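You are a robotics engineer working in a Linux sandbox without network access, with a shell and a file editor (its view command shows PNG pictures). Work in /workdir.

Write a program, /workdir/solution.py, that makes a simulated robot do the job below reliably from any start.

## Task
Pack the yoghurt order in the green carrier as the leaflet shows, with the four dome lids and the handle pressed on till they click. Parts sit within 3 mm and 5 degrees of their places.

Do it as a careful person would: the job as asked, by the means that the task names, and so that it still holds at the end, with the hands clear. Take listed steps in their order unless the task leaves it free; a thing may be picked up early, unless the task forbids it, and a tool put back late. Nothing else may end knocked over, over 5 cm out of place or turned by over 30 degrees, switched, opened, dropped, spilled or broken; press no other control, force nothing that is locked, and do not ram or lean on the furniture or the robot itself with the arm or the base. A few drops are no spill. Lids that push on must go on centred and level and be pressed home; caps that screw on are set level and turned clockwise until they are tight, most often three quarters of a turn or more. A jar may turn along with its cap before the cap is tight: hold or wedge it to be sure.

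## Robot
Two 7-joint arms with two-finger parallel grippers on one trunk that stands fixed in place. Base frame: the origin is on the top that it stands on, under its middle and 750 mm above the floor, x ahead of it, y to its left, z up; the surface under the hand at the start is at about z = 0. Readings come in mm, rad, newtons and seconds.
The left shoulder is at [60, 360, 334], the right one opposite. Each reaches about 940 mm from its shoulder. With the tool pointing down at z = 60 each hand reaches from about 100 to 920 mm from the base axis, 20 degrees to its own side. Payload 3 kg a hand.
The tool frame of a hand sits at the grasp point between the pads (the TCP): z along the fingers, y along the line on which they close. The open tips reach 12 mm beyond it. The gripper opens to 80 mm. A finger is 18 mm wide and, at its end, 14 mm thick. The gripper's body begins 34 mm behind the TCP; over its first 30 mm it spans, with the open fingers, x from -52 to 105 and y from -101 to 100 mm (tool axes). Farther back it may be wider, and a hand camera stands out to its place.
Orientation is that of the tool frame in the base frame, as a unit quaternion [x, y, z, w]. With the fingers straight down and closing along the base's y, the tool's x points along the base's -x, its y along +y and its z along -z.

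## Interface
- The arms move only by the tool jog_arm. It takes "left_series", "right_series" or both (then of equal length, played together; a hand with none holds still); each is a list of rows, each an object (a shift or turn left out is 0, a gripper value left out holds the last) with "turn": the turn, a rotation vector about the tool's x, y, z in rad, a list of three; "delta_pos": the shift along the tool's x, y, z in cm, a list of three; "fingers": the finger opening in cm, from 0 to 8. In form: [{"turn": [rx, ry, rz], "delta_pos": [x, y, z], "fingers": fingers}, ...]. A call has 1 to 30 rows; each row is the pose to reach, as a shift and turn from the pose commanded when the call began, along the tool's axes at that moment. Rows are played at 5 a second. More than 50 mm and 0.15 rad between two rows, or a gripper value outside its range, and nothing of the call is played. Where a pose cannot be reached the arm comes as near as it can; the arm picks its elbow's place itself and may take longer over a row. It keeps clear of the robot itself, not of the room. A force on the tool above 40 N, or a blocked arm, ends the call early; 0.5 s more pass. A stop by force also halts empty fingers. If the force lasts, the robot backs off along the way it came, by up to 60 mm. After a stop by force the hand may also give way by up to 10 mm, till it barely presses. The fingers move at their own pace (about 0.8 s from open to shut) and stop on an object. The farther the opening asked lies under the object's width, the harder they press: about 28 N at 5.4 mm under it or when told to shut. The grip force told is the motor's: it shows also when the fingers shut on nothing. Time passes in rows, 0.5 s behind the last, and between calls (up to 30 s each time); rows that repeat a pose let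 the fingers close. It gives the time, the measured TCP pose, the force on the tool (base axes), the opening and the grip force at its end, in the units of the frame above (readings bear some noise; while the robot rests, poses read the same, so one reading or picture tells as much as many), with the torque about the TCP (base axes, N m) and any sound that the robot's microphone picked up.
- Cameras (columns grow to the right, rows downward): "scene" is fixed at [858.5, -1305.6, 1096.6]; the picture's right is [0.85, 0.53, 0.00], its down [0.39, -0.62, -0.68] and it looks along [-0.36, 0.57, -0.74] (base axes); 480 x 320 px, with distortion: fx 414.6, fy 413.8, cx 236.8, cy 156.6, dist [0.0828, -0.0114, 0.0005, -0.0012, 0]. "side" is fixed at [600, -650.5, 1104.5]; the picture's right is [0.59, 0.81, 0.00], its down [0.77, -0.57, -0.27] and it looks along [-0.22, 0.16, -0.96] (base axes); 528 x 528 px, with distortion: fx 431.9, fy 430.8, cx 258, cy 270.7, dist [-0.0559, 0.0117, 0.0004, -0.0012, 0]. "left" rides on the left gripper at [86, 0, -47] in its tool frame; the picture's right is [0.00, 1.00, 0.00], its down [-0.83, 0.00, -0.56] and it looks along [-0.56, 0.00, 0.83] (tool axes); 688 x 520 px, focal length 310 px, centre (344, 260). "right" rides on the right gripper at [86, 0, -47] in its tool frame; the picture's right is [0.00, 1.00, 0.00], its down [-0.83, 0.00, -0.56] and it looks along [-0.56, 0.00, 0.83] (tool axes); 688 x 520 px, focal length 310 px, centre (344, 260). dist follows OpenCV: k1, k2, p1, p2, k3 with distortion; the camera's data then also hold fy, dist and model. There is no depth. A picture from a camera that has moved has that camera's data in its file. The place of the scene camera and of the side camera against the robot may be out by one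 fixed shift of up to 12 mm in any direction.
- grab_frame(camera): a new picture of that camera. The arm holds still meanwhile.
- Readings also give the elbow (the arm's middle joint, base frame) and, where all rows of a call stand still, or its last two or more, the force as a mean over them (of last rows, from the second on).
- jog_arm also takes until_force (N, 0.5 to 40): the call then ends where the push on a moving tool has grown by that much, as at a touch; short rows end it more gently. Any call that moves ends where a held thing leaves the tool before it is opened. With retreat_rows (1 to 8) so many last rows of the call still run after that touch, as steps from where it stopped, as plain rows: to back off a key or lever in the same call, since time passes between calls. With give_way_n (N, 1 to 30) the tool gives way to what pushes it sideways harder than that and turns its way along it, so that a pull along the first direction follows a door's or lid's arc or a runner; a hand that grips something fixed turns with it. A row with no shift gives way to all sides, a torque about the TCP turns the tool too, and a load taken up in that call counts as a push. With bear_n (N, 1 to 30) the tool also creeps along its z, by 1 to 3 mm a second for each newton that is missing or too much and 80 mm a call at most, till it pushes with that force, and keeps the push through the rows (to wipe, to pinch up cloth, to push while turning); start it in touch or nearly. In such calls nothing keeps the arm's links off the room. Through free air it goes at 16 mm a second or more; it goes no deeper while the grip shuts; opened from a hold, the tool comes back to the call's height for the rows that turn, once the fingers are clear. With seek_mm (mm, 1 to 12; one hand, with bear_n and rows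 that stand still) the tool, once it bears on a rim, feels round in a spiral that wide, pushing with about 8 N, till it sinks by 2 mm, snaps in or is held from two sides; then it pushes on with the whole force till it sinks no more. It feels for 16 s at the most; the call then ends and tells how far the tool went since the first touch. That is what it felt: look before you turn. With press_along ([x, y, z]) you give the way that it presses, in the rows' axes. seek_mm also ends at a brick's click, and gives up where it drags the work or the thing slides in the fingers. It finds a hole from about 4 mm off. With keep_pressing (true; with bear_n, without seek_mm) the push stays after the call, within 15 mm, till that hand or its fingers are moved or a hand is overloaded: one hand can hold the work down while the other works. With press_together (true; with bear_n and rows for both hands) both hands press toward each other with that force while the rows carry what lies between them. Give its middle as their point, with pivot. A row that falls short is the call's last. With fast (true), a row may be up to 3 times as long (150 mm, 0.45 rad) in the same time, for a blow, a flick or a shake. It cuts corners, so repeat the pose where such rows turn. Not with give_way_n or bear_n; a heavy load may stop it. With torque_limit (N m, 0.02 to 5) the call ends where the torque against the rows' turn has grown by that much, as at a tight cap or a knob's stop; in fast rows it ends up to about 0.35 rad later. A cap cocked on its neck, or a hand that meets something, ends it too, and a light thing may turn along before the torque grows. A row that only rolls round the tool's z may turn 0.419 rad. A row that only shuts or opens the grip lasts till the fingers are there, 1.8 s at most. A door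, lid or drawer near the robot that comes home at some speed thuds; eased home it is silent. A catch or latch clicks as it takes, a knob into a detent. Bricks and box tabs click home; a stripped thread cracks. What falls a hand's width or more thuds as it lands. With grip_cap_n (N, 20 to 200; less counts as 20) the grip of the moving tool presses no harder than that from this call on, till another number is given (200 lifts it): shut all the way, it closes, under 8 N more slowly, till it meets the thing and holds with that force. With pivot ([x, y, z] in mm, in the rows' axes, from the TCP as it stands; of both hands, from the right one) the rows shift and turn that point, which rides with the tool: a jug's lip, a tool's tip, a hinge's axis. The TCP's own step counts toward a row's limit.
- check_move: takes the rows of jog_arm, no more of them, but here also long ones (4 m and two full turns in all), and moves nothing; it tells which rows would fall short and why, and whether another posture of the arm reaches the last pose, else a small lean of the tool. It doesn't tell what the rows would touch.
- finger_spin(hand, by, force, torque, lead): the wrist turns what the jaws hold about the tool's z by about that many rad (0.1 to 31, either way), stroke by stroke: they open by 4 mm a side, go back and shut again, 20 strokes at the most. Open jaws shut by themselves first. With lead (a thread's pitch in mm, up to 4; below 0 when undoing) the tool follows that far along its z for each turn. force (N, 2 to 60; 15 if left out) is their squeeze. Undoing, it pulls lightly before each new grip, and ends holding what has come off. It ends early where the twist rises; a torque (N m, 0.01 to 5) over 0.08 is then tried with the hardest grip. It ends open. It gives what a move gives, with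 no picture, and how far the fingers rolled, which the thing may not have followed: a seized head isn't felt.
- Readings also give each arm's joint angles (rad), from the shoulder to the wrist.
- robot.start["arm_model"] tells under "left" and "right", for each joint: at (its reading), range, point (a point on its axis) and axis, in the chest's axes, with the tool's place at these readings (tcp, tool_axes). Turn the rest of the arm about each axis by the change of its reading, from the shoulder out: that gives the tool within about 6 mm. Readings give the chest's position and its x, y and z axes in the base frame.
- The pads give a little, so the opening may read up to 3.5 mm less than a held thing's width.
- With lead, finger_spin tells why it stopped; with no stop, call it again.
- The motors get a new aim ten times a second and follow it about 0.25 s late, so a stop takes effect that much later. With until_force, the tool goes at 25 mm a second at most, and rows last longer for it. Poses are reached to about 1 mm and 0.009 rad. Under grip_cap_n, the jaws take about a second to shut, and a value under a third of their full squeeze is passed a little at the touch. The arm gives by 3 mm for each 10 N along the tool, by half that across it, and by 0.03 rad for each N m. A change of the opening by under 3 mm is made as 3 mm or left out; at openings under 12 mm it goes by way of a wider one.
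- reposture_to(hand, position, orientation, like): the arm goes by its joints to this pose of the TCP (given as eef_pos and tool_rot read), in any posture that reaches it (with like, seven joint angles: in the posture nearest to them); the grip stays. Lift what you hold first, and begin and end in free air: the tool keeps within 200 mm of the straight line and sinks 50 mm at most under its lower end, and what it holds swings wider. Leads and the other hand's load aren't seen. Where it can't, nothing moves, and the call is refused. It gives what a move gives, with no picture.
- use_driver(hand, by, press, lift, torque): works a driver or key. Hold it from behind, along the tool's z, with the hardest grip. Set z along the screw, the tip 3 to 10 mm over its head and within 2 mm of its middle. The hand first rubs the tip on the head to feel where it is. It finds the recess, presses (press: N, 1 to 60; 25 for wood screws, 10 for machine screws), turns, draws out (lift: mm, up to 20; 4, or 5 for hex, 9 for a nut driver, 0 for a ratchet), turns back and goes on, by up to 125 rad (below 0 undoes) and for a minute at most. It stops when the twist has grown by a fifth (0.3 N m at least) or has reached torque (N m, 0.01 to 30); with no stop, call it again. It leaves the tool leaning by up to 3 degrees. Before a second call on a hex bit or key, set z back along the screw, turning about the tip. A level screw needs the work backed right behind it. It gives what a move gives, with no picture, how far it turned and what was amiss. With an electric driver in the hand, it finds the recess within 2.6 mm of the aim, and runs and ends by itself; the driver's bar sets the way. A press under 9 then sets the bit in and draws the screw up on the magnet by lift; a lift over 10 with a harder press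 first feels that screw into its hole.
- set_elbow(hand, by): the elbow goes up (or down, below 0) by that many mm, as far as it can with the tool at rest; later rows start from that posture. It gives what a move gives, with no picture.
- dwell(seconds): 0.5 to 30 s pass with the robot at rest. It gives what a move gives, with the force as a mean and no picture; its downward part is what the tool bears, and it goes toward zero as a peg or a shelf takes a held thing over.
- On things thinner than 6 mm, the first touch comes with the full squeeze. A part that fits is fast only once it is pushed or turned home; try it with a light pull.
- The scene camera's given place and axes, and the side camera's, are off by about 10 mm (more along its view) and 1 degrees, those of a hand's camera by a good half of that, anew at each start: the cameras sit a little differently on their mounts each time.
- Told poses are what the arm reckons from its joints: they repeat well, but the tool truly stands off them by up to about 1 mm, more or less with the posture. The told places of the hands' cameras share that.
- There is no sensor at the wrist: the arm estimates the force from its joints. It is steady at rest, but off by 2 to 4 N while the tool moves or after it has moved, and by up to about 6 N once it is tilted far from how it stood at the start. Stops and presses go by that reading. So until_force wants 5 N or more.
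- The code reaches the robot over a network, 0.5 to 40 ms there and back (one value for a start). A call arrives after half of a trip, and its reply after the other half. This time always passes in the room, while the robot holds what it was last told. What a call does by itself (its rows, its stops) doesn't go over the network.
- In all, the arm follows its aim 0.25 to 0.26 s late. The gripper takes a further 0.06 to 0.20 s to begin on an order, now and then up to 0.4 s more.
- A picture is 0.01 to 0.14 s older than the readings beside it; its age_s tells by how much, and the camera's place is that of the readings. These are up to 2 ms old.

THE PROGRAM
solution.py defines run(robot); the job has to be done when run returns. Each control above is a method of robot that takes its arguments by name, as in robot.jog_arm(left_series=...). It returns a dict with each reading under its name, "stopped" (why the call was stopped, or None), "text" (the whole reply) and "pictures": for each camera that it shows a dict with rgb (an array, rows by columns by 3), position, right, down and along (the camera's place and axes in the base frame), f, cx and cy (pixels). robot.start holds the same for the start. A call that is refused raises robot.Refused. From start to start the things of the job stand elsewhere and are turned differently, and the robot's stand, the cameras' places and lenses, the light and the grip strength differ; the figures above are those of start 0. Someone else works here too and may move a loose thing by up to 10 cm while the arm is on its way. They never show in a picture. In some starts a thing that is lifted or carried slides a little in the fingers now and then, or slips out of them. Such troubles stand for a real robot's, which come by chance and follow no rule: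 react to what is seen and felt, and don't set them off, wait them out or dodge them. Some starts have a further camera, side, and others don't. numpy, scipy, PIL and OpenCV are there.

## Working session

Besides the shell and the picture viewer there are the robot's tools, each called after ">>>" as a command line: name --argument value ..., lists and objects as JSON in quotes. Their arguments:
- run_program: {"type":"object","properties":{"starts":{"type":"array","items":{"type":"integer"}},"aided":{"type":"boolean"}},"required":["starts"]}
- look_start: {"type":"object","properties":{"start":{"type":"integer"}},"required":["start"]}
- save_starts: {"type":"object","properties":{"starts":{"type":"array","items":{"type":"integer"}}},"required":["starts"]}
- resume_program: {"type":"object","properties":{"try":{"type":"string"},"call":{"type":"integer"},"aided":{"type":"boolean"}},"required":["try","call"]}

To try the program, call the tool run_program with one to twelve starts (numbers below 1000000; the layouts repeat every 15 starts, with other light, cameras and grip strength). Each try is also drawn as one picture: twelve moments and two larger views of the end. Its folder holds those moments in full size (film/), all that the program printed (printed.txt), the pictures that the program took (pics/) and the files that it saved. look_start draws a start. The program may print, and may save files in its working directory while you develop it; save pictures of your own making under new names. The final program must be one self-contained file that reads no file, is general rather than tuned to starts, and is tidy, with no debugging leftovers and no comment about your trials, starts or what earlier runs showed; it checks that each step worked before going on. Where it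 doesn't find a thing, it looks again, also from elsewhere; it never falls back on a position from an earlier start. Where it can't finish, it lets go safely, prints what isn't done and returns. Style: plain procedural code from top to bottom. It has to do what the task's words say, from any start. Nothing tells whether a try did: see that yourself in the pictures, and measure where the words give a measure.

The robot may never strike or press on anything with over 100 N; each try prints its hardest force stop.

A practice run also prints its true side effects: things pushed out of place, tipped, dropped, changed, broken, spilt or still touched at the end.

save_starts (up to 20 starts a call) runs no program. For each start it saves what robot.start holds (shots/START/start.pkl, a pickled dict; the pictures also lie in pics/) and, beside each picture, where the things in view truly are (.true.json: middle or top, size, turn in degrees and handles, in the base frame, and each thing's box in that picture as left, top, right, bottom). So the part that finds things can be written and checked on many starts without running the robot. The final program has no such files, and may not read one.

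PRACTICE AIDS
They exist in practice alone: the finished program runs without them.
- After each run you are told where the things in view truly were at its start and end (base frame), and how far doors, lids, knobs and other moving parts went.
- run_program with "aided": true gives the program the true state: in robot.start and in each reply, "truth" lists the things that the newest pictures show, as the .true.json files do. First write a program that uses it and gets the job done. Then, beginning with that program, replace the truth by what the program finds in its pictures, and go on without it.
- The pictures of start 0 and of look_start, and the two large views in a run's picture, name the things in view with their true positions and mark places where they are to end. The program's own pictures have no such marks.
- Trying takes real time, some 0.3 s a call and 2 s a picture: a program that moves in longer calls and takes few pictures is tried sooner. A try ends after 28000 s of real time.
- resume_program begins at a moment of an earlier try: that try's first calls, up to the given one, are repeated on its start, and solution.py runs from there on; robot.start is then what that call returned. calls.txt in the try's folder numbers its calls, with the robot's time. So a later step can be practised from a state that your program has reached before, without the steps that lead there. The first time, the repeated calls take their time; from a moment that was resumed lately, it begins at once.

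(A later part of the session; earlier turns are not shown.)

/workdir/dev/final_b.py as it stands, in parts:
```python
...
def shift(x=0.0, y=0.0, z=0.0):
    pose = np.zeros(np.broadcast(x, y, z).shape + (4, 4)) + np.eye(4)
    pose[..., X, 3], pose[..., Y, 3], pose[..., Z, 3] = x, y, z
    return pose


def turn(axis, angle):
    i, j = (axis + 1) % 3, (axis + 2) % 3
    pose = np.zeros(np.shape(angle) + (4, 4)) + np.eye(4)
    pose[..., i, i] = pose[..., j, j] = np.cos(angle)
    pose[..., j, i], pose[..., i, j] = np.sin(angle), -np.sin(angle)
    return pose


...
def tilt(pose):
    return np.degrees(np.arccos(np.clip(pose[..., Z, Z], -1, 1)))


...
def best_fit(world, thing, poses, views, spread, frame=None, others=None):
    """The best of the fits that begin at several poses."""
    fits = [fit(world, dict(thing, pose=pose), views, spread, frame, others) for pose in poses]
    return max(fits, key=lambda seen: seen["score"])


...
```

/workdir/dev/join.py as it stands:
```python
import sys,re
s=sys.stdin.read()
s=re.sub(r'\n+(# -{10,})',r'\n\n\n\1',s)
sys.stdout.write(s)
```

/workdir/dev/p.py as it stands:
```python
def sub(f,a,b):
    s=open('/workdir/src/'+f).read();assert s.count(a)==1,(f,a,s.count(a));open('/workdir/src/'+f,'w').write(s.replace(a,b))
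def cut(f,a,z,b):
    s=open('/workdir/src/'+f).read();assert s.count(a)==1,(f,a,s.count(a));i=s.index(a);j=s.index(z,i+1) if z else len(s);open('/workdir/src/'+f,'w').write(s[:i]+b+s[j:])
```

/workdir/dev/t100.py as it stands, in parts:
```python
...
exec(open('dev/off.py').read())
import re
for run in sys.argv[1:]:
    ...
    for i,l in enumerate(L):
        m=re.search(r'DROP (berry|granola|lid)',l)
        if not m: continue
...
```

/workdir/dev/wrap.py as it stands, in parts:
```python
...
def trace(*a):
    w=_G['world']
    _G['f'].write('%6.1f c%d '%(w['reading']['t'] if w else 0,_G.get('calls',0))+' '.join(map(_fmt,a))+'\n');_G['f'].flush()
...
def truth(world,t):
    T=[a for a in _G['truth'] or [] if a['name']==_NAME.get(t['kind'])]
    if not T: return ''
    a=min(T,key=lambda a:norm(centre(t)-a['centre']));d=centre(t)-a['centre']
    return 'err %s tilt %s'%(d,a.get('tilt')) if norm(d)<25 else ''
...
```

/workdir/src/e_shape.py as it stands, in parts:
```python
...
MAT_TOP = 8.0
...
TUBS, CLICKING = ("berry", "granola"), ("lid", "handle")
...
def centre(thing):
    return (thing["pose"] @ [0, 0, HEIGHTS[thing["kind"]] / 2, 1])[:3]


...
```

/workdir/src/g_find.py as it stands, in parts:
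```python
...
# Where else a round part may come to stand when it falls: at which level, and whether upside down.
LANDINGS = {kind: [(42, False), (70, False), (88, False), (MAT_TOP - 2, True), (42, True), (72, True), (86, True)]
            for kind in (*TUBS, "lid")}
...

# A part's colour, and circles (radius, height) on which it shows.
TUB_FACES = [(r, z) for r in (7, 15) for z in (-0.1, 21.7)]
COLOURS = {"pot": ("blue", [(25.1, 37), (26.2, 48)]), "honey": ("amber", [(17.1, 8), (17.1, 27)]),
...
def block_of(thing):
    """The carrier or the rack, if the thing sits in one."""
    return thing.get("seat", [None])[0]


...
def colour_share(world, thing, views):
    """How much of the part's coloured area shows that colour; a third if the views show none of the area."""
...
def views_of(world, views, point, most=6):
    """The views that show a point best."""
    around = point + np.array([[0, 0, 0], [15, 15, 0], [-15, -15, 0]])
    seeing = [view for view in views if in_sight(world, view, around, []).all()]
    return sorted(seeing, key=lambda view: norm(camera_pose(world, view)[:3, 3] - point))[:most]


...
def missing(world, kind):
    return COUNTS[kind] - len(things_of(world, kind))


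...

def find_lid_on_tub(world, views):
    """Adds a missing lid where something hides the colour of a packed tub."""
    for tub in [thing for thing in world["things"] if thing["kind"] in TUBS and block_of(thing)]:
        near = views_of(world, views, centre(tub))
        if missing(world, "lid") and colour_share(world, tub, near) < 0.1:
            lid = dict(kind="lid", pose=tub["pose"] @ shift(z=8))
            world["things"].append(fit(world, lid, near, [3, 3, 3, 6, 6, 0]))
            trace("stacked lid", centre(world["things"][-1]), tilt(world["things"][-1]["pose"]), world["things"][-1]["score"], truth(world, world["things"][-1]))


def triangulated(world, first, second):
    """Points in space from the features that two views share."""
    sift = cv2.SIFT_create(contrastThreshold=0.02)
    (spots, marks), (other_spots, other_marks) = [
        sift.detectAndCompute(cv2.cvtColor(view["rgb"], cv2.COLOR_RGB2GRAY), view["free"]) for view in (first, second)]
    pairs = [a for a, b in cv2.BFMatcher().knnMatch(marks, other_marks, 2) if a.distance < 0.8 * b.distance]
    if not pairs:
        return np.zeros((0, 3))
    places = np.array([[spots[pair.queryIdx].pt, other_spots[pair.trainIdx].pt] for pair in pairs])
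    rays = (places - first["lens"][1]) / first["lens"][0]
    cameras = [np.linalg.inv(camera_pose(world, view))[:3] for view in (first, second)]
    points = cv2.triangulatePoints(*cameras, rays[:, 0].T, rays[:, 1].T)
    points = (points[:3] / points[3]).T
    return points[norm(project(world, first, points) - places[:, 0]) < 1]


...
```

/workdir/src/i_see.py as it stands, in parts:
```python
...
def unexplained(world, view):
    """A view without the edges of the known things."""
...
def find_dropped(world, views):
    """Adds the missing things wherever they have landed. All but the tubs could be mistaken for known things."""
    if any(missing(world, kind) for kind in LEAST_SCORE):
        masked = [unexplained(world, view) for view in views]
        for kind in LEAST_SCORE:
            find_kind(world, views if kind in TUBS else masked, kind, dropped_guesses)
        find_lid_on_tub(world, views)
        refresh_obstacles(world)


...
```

View /workdir/pics/m.png

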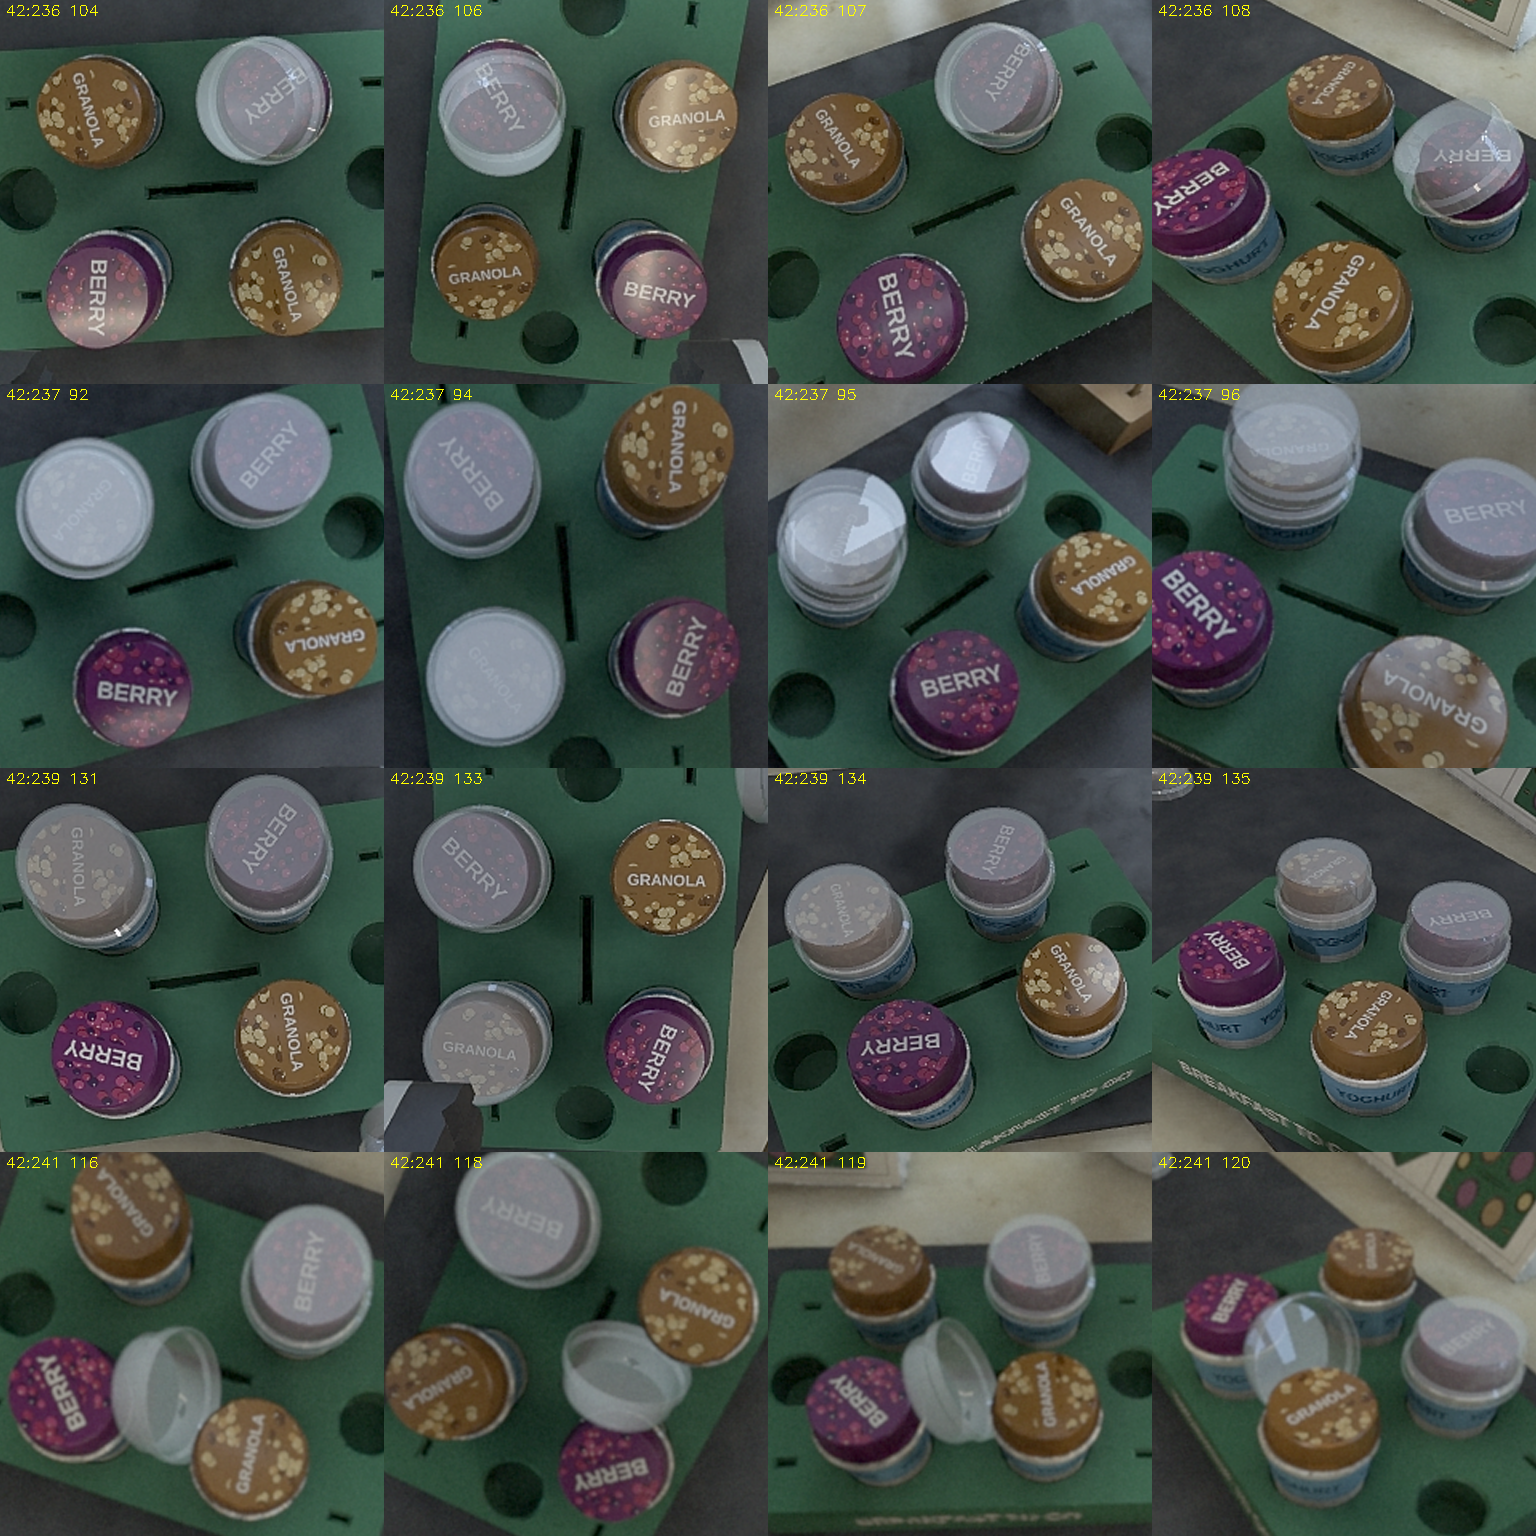

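```bash
cd /workdir; export OMP_NUM_THREADS=1; cat > /tmp/e.py <<'E'
exec(open('/workdir/dev/p.py').read())
cut('g_find.py','LANDINGS = {kind:','\n# A part\'s colour','''LANDINGS = {"pot": [(42, False), (MAT_TOP, True)], "honey": [(42, False), (90, False)],
            "lid": [(42, False), (70, False), (MAT_TOP - 2, True), (42, True)]}
LANDINGS["berry"] = LANDINGS["granola"] = LANDINGS["lid"] + [(88, False), (72, True), (86, True)]
''')
cut('g_find.py','def find_lid_on_tub(world, views):','def triangulated','''def find_lid_on_tub(world, views):
    """Adds a missing lid, level or cocked, where something hides the colour of a packed tub."""
    cocked = turn(Z, np.radians(np.arange(0, 360, 45))) @ shift(4, 0, 16) @ turn(Y, 0.45)
    for tub in [thing for thing in world["things"] if thing["kind"] in TUBS and block_of(thing)]:
        near = views_of(world, views, centre(tub))
        if missing(world, "lid") and colour_share(world, tub, near) < 0.15:
            poses = tub["pose"] @ [shift(z=7), *cocked]
            world["things"].append(best_fit(world, dict(kind="lid"), poses, near, [3, 3, 3, 6, 6, 0]))
            trace("stacked lid", centre(world["things"][-1]), tilt(world["things"][-1]["pose"]), world["things"][-1]["score"], truth(world, world["things"][-1]))


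''')
sub('i_see.py','''        masked = [unexplained(world, view) for view in views]
''','''        find_lid_on_tub(world, views)
        masked = [unexplained(world, view) for view in views]
''')
sub('i_see.py','''dropped_guesses)
        find_lid_on_tub(world, views)
''','''dropped_guesses)
''')
E
python3 /tmp/e.py; sed -i 's/DROP (berry|granola|lid)/DROP (lid)/' dev/t100.py; sed -i 's/^        old=list(w\[.things.\]);keep=dict(COUNTS)/        ims+=[draw(w,V[k],w["things"][len(old):],2,centre(things_of(w,"carrier")[0])+[0,0,45],100) for k in(0,3,4)]\n&/; s/^import re/import re;ims=[]/' dev/t100.py; echo 'sheet(ims,3,"pics/m%s.png"%sys.argv[1][-3:])' >> dev/t100.py
(python3 dev/t100.py 42:236 42:239 > /tmp/o1 2>&1 & python3 dev/t100.py 42:237 42:241 > /tmp/o2 2>&1; wait; cat /tmp/o1 /tmp/o2)
```

```text
42:236 104 lid 2s  lid 0.49 at [ 321. -447.   85.] tilt 29 | err [-225.    74.3   64.9] tilt 0
      extra berry 0.73 [ 315. -443.   53.] 175
42:239 103 lid 1s  lid 0.57 at [ 345. -419.   86.] tilt 15 | err [-88.2 220.2  65.9] tilt 0
42:239 117 lid 2s  lid 0.61 at [ 376. -501.   81.] tilt 0 | err [ 0.1  0.4 -0.4] tilt 0
42:239 131 lid 7s NOT FOUND
42:237 92 lid 5s NOT FOUND
42:241 102 lid 1s  lid 0.42 at [ 314. -469.   80.] tilt 2 | err [-252.4   33.7   62. ] tilt 12
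42:241 116 lid 6s NOT FOUND
      extra lid 0.25 [ 205. -219.   17.] 11
42:241 142 lid 7s  lid 0.42 at [ 251. -618.   19.] tilt 176 | err [ 1.1 -0.4 -1.1] tilt 180
```

View /workdir/pics/m236.png

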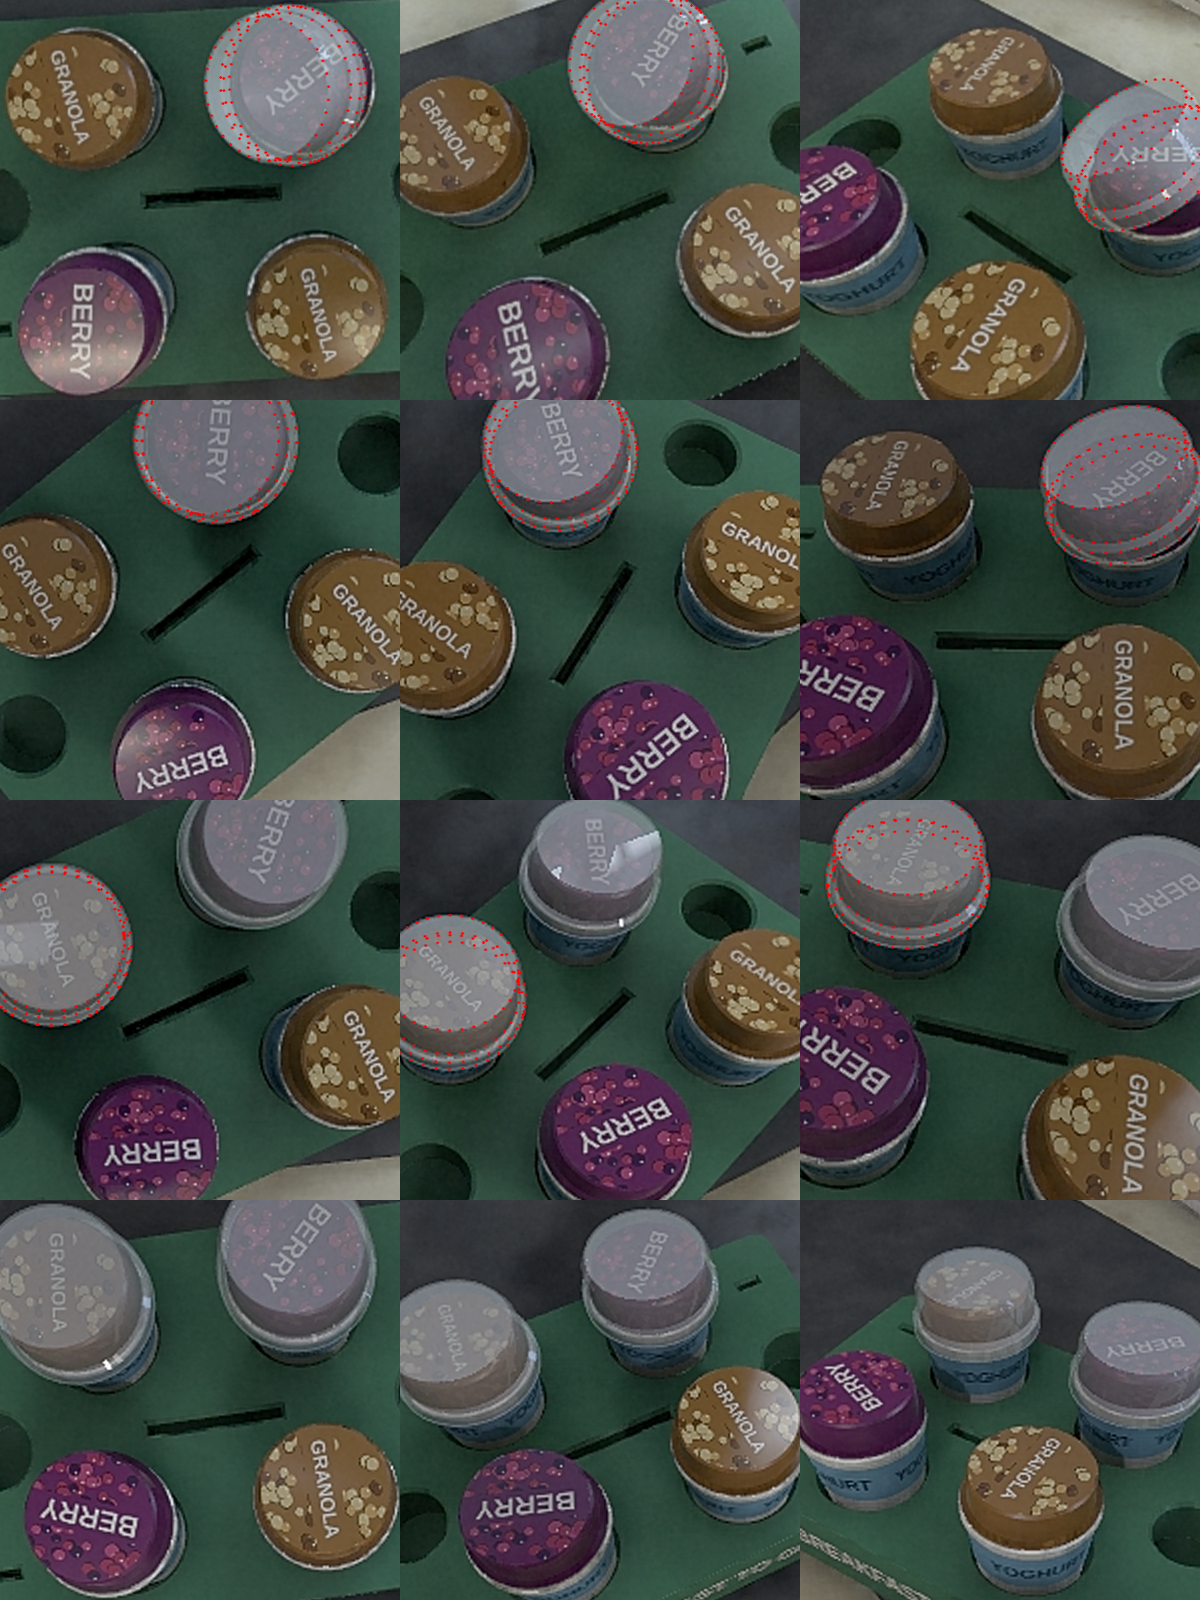

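```bash
cd /workdir && ls && wc -l src/*.py && cat dev/build.sh && cat dev/t100.py
```

```text
__pycache__
data
dev
pics
runs
shots
solution.py
src
start0
truth_all.txt
   18 src/a_head.py
   64 src/b_geo.py
  189 src/c_arm.py
   84 src/d_move.py
  179 src/e_shape.py
  182 src/f_fit.py
  430 src/g_find.py
  276 src/h_plan.py
  182 src/i_see.py
  340 src/j_do.py
   61 src/k_job.py
 2005 total
cd /workdir
if [ "$1" = final ]; then cat src/[a-y]_*.py | grep -v '^ *trace(' | python3 dev/join.py > solution.py
else cat src/[a-y]_*.py dev/wrap.py $1 > solution.py; fi
python3 -m py_compile solution.py
# repeat logged searches for a dropped tub or lid; then once more with one too many of each, to show false finds
exec(open('dev/off.py').read())
import re;ims=[]
for run in sys.argv[1:]:
    L=open(rundir(run)+'/log.txt').read().split('\n')
    for i,l in enumerate(L):
        m=re.search(r'DROP (lid)',l)
        if not m: continue
        ns=[int(x.split()[-1]) for x in L[i:i+30] if ' view ' in x][:5];kind=m[1]
        w,v,T=rv(run,ns[-1]);V=[rv(run,n)[1] for n in ns]
        if not missing(w,kind): print(run,ns,'not missing');continue
        old=list(w['things']);t0=time.time();find_dropped(w,V);txt=''
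        for t in w['things'][len(old):]:
            a=min([a for a in T if a['name']==NAME[t['kind']]],key=lambda a:norm(centre(t)-a['centre']))
            txt+=' %s %.2f at %s tilt %.0f | err %s tilt %s'%(t['kind'],t['score'],centre(t).round(),tilt(t['pose']),(centre(t)-a['centre']).round(1),a['tilt'])
        print(run,ns[0],kind,'%.0fs'%(time.time()-t0),txt or 'NOT FOUND')
        ims+=[draw(w,V[k],w["things"][len(old):],2,centre(things_of(w,"carrier")[0])+[0,0,45],100) for k in(0,3,4)]
        old=list(w['things']);keep=dict(COUNTS)
        for k in('berry','granola','lid'): COUNTS[k]+=1
        find_dropped(w,V);COUNTS.update(keep)
        for t in w['things'][len(old):]: print('      extra',t['kind'],'%.2f'%t['score'],centre(t).round(),'%.0f'%tilt(t['pose']))
sheet(ims,3,"pics/m%s.png"%sys.argv[1][-3:])
```

```bash
cd /workdir && cat src/a_head.py src/b_geo.py src/c_arm.py
```

```text
"""Packs the yoghurt order with the right arm, guided by the camera on its hand.

The hand looks over the table and fits the outlines of the things to its pictures. Each part is
then gripped, measured in the fingers, lined up over its seat and lowered by feel; lids and the
handle are pressed till they click, the other parts are looked at afterwards. A part that is gone
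or slips out is searched for and taken again. The left hand only helps to turn a part over.

Lengths are in mm. A pose is a 4 x 4 matrix in the base frame. A part's own frame sits in the
middle of its foot with z up. All that is known of the robot and the table is kept in one
dict, `world`.
"""
from contextlib import suppress

import cv2
import numpy as np
from scipy.spatial import ConvexHull, cKDTree
from scipy.spatial.transform import Rotation

# ---------------------------------------------------------------- poses

X, Y, Z = 0, 1, 2


def shift(x=0.0, y=0.0, z=0.0):
    pose = np.zeros(np.broadcast(x, y, z).shape + (4, 4)) + np.eye(4)
    pose[..., X, 3], pose[..., Y, 3], pose[..., Z, 3] = x, y, z
    return pose


def turn(axis, angle):
    i, j = (axis + 1) % 3, (axis + 2) % 3
    pose = np.zeros(np.shape(angle) + (4, 4)) + np.eye(4)
    pose[..., i, i] = pose[..., j, j] = np.cos(angle)
    pose[..., j, i], pose[..., i, j] = np.sin(angle), -np.sin(angle)
    return pose


def stepped(pose, step, pivot=None):
    """The pose shifted by step[:3] and turned about a pivot by the rotation vector step[3:]."""
    pivot = pose[:3, 3] if pivot is None else pivot
    move = shift(*(pivot + step[:3]))
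    move[:3, :3] = Rotation.from_rotvec(step[3:]).as_matrix()
    return move @ shift(*-pivot) @ pose


def between(start, end):
    """The shift and rotation vector that lead from one pose to another, in the first's axes."""
    move = np.linalg.inv(start) @ end
    return move[:3, 3], Rotation.from_matrix(move[:3, :3]).as_rotvec()


def line_frame(start, end):
    """A frame at one point whose z points to another."""
    x, y, z = end - start
    return shift(*start) @ turn(Z, np.arctan2(y, x)) @ turn(Y, np.arctan2(np.hypot(x, y), z))


def carried(pose, points):
    return points @ np.swapaxes(pose[..., :3, :3], -1, -2) + pose[..., None, :3, 3]


def norm(vectors):
    return np.sqrt((vectors * vectors).sum(-1))


def tilt(pose):
    return np.degrees(np.arccos(np.clip(pose[..., Z, Z], -1, 1)))


def grid(*axes):
    return np.stack(np.meshgrid(*axes, indexing="ij"), -1).reshape(-1, len(axes))


def span(low, high, step):
    return np.linspace(low, high, int(np.ceil((high - low) / step)) + 1)


def pointing_down(yaw, lean):
    """Tool axes. At yaw 0 the camera is on the robot's side; a lean raises the camera's side."""
    return turn(Z, np.radians(yaw)) @ turn(Y, np.pi + np.radians(lean))


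# ---------------------------------------------------------------- the arm and its clearance

SHOULDER, LEFT_SHOULDER = np.array([[60.0, -360.0, 334.0], [60.0, 360.0, 334.0]])
JOINT_LOW = np.array([-2.862, -1.728, -2.862, 0.105, -2.862, -0.576, -3.648])
JOINT_HIGH = np.array([2.862, 1.728, 2.862, 3.037, 2.862, 3.124, 2.077])
LEFT_REST = np.array([0, -0.35, 0, 2.35, 0, np.pi - 2, 0])
WRIST_ROLLS = np.linspace(-3.5, 1.95, 130)
ELBOW_LEAST_X, ELBOW_LEAST_Z = -100.0, 440.0  # a wall stands behind the arm, and the leaflet beside it
SELF_MARGIN = 40  # the robot keeps this far from itself
CAMERA = np.array([[0, -0.827, -0.562, 85.8], [1, 0, 0, 0], [0, -0.562, 0.827, -47.4], [0, 0, 0, 1]])


def arm_frames(joints):
    """Frames of the upper arm, the elbow, the wrist and the tool."""
    q = np.moveaxis(joints, -1, 0)
    upper = shift(*SHOULDER) @ turn(Z, q[0]) @ turn(Y, q[1]) @ turn(Z, q[2])
    elbow = upper @ shift(82.5, 0, 316) @ turn(Y, q[3])
    wrist = elbow @ shift(-82.5, 0, 384) @ turn(Z, q[4]) @ turn(Y, q[5])
    return upper, elbow, wrist, wrist @ shift(-88, 0, 207) @ turn(Z, q[6])


def postures(tool):
    """Joint angles that reach a tool pose, four for each wrist roll; NaN where there are none."""
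    wrist = tool[..., None, :, :] @ turn(Z, -WRIST_ROLLS) @ shift(88, 0, -207)
    axes, reach = wrist[..., :3, :3], wrist[..., :3, 3] - SHOULDER
    seen = np.einsum("...ij,...i->...j", axes, reach)
    upper, fore = np.hypot(82.5, 316), np.hypot(82.5, 384)
    found = []
    with np.errstate(invalid="ignore", divide="ignore"):
        inner = np.arccos((upper ** 2 + fore ** 2 - norm(reach) ** 2) / (2 * upper * fore))
        q4 = np.pi + np.arctan(82.5 / 316) + np.arctan(82.5 / 384) - inner
        across = 82.5 * np.cos(q4) - 316 * np.sin(q4) - 82.5
        along = 82.5 * np.sin(q4) + 316 * np.cos(q4) + 384
        for side in (1, -1):
            bend = np.arccos(along / np.hypot(seen[..., X], seen[..., Z]))
            q6 = (np.arctan2(-seen[..., X], seen[..., Z]) + side * bend + 2) % (2 * np.pi) - 2
            ahead = np.cos(q6) * seen[..., X] + np.sin(q6) * seen[..., Z]
            q5 = -np.arctan2(seen[..., Y] / across, ahead / across)
            m = axes @ (turn(Y, -q6) @ turn(Z, -q5) @ turn(Y, -q4))[..., :3, :3]
            for s in (1, -1):
                q1 = np.arctan2(s * m[..., Y, Z], s * m[..., X, Z])
                q3 = np.arctan2(s * m[..., Z, Y], -s * m[..., Z, X])
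                q2 = s * np.arccos(m[..., Z, Z])
                found.append(np.stack([q1, q2, q3, q4, q5, q6, WRIST_ROLLS + 0 * q4], -1))
    return np.concatenate(found, -2)


def joint_room(joints):
    return np.nan_to_num(np.minimum(joints - JOINT_LOW, JOINT_HIGH - joints), nan=-1.0)


def arm_room(world, joints):
    """How far the arm's links stay from the wall, the table, the things and the robot itself."""
    upper, elbow, wrist, tool = arm_frames(joints)
    upper_end = (upper @ shift(z=316))[..., :3, 3]
    wall = np.minimum(upper_end[..., X], elbow[..., X, 3]) - ELBOW_LEAST_X
    moving = np.concatenate([
        carried(elbow, np.array([[-82.5, 0, 200], [-82.5, 0, 290]])),
        carried(wrist, np.array([[0, 0, 0], [-88, 0, -25], [-88, 0, 60.0]])),
        carried(tool, np.array([[0, 65, -68], [0, -65, -68], [85, 0, -72], [0, 0, -15.0]]))], -2)
    radii = np.array([62, 70, 62, 52, 55, 42, 42, 32, 35])
    posts = np.array([[60, -360, z] for z in (40, 110, 180, 260, 334)]
                     + [[0, 0, z] for z in range(40, 800, 60)], float)
    housing = carried(shift(*SHOULDER) @ turn(Z, joints[..., 0]), np.array([[0, 88, 0], [0, -88, 0.0]]))
    links = np.concatenate([carried(upper, np.array([[0, 0, 90], [0, 0, 180.0]])), housing], -2)
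    to_links = norm(moving[..., None, :] - links[..., None, :, :]) - 50
    to_links[..., :2, :2] = np.inf
    own = np.minimum(norm(moving[..., None, :] - posts).min(-1) - 76, to_links.min(-1))
    own -= SELF_MARGIN - 6 * min(world["doubt"], 3)
    things = world["tree"].query(moving[..., :5, :])[0] - radii[:5]
    table = moving[..., :5, Z] - radii[:5] - world["floor"]
    return np.minimum.reduce([wall + 10, upper_end[..., Z] - ELBOW_LEAST_Z + 10,
                              (own - radii).min(-1), things.min(-1), table.min(-1)])


def hand_boxes(gap):
    """The hand as boxes in the tool frame, each from its low to its high corner; fingers first."""
    g = gap / 2
    finger = np.array([[[-9, g, -7], [9, g + 14, 12]], [[-10, g + 2, -16], [10, g + 19, -7]],
                       [[-11, g + 6, -36], [11, g + 27, -16]]])
    body = np.array([[[-22, -96, -50], [22, 96, -34]], [[-29, -103, -105], [29, 103, -44]],
                     [[-53, -19, -105], [-28, 19, -44]], [[28, -24, -105], [106, 24, -46]]])
    return np.concatenate([finger, finger * [1, -1, 1], body])


def box_corners(boxes):
    picks = grid([0, 1], [0, 1], [0, 1])
    return boxes[:, picks, [X, Y, Z]]


def hand_room(tools, boxes, cloud, floor):
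    """For each tool pose, how far the boxes stay from the points of a cloud and from the floor."""
    middles, halves = boxes.mean(1), np.abs(boxes[:, 1] - boxes[:, 0]) / 2
    corners = box_corners(boxes).reshape(-1, 3)
    low, high = corners.min(0) - 30, corners.max(0) + 30
    room = []
    for tool in tools.reshape(-1, 4, 4):
        points = (cloud - tool[:3, 3]) @ tool[:3, :3]
        points = points[((points > low) & (points < high)).all(1)]
        beyond = np.abs(points[:, None] - middles) - halves
        gaps = norm(np.maximum(beyond, 0)) + np.minimum(beyond.max(-1), 0)
        room.append(min(gaps.min(initial=30), carried(tool, corners)[:, Z].min() - floor))
    return np.reshape(room, tools.shape[:-2])


def best_posture(world, tools):
    """A posture at the first tool pose from which the others can be reached, and its cost."""
    joints = postures(tools)
    room = joint_room(joints)
    margin = np.minimum(room[0].min(-1), room[:, :, 3:].min((0, 2)))
    usable = np.flatnonzero(margin > 0.05)
    if len(usable) == 0:
        return None, np.inf
    joints, margin = joints[:, usable], margin[usable]
    clear = arm_room(world, joints).min(0)
    cost = (40 * np.maximum(0.25 - margin, 0) ** 2 / 0.25 + np.maximum(50 - clear, 0) / 20
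            + 6 * (np.abs(joints[0, :, 4]) > 1.7) + np.abs(joints[0]) @ [0.1, 0, 0.35, 0, 0.9, 0, 0]
            + np.abs(joints[0] - world["reading"]["right_joint angles"]).sum(-1) / 10
            + sum(8 * (norm(joints[0] - other) < 0.5) for other in world["refused"]))
    cost[clear < 10] = np.inf
    return joints[0, np.argmin(cost)], cost.min()


def way_is_clear(world, start, end):
    """Whether the arm can go straight from one posture to another, the tool staying fairly level."""
    share = np.linspace(0, 1, int(np.abs(end - start).max() / 0.04) + 3)[:, None]
    joints = start + share * (end - start)
    tools = arm_frames(joints)[3]
    path = tools[:, :3, 3]
    leans = 180 - tilt(tools)
    if (norm(path - path[0] - share * (path[-1] - path[0])).max() > 130
            or path[:, Z].min() < min(path[0, Z], path[-1, Z]) - 35
            or leans.max() > max(leans[0], leans[-1], 40) + 10):
        return False
    arm = arm_room(world, joints)
    if arm.min() < min(arm[0], arm[-1], 20) - 5:
        return False
    hand = moving_room(world, tools, world["floor"])
    ease = np.minimum(norm(path - path[0]) / 8 + hand[0], norm(path - path[-1]) / 8 + hand[-1]) - 3
    return (hand >= np.minimum(ease, 15)).all()


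def find_way(world, goal, straight):
    """Postures to pass through to the goal posture, or None; the straight way only if that is allowed.

    Ways are grown from both ends till two of them meet.
    """
    start = np.array(world["reading"]["right_joint angles"])
    if straight and way_is_clear(world, start, goal):
        return [goal]
    trees = [[start]], [[goal]]
    for attempt in range(500):
        ends = [tree[world["random"].integers(len(tree))][-1] for tree in trees]
        via = random_posture(world, *ends, min(0.4 + attempt / 60, 1.5))
        if via is None:
            continue
        links = [next((way + [via] for way in sorted(tree, key=lambda way: norm(way[-1] - via) + len(way) / 3)[:3]
                       if way_is_clear(world, way[-1], via)), None) for tree in trees]
        if all(links):
            return shortened(world, links[0] + links[1][-2::-1], straight)
        for tree, link in zip(trees, links):
            tree += [link] if link else []
    return None


def shortened(world, way, straight):
    """The way after its start, without the postures that can be left out."""
    for i in range(len(way) - 2, 0, -1):
        if (straight or len(way) > 3) and way_is_clear(world, way[i - 1], way[i + 1]):
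            del way[i]
    return way[1:]


def random_posture(world, start, goal, spread):
    """A posture in free air somewhere above the way between two others, or None."""
    random = world["random"]
    middle = start + random.uniform(0, 1) * (goal - start)
    tool = arm_frames(middle)[3]
    tool[Z, 3] = np.clip(tool[Z, 3], arm_frames(np.array([start, goal]))[3][:, Z, 3].min(), 350)
    lift = [30, 0, 60, 0, 0, 0] + random.normal(0, [40, 40, 35, 0.12, 0.12, 0.25])
    tool = stepped(tool, spread * lift)
    joints = postures(tool)
    joints = joints[joint_room(joints).min(-1) > 0.06]
    joints = joints[arm_room(world, joints) > 20]
    if len(joints) == 0 or moving_room(world, tool, world["floor"]) < 20:
        return None
    return joints[np.argmin(norm(joints - middle))]
```

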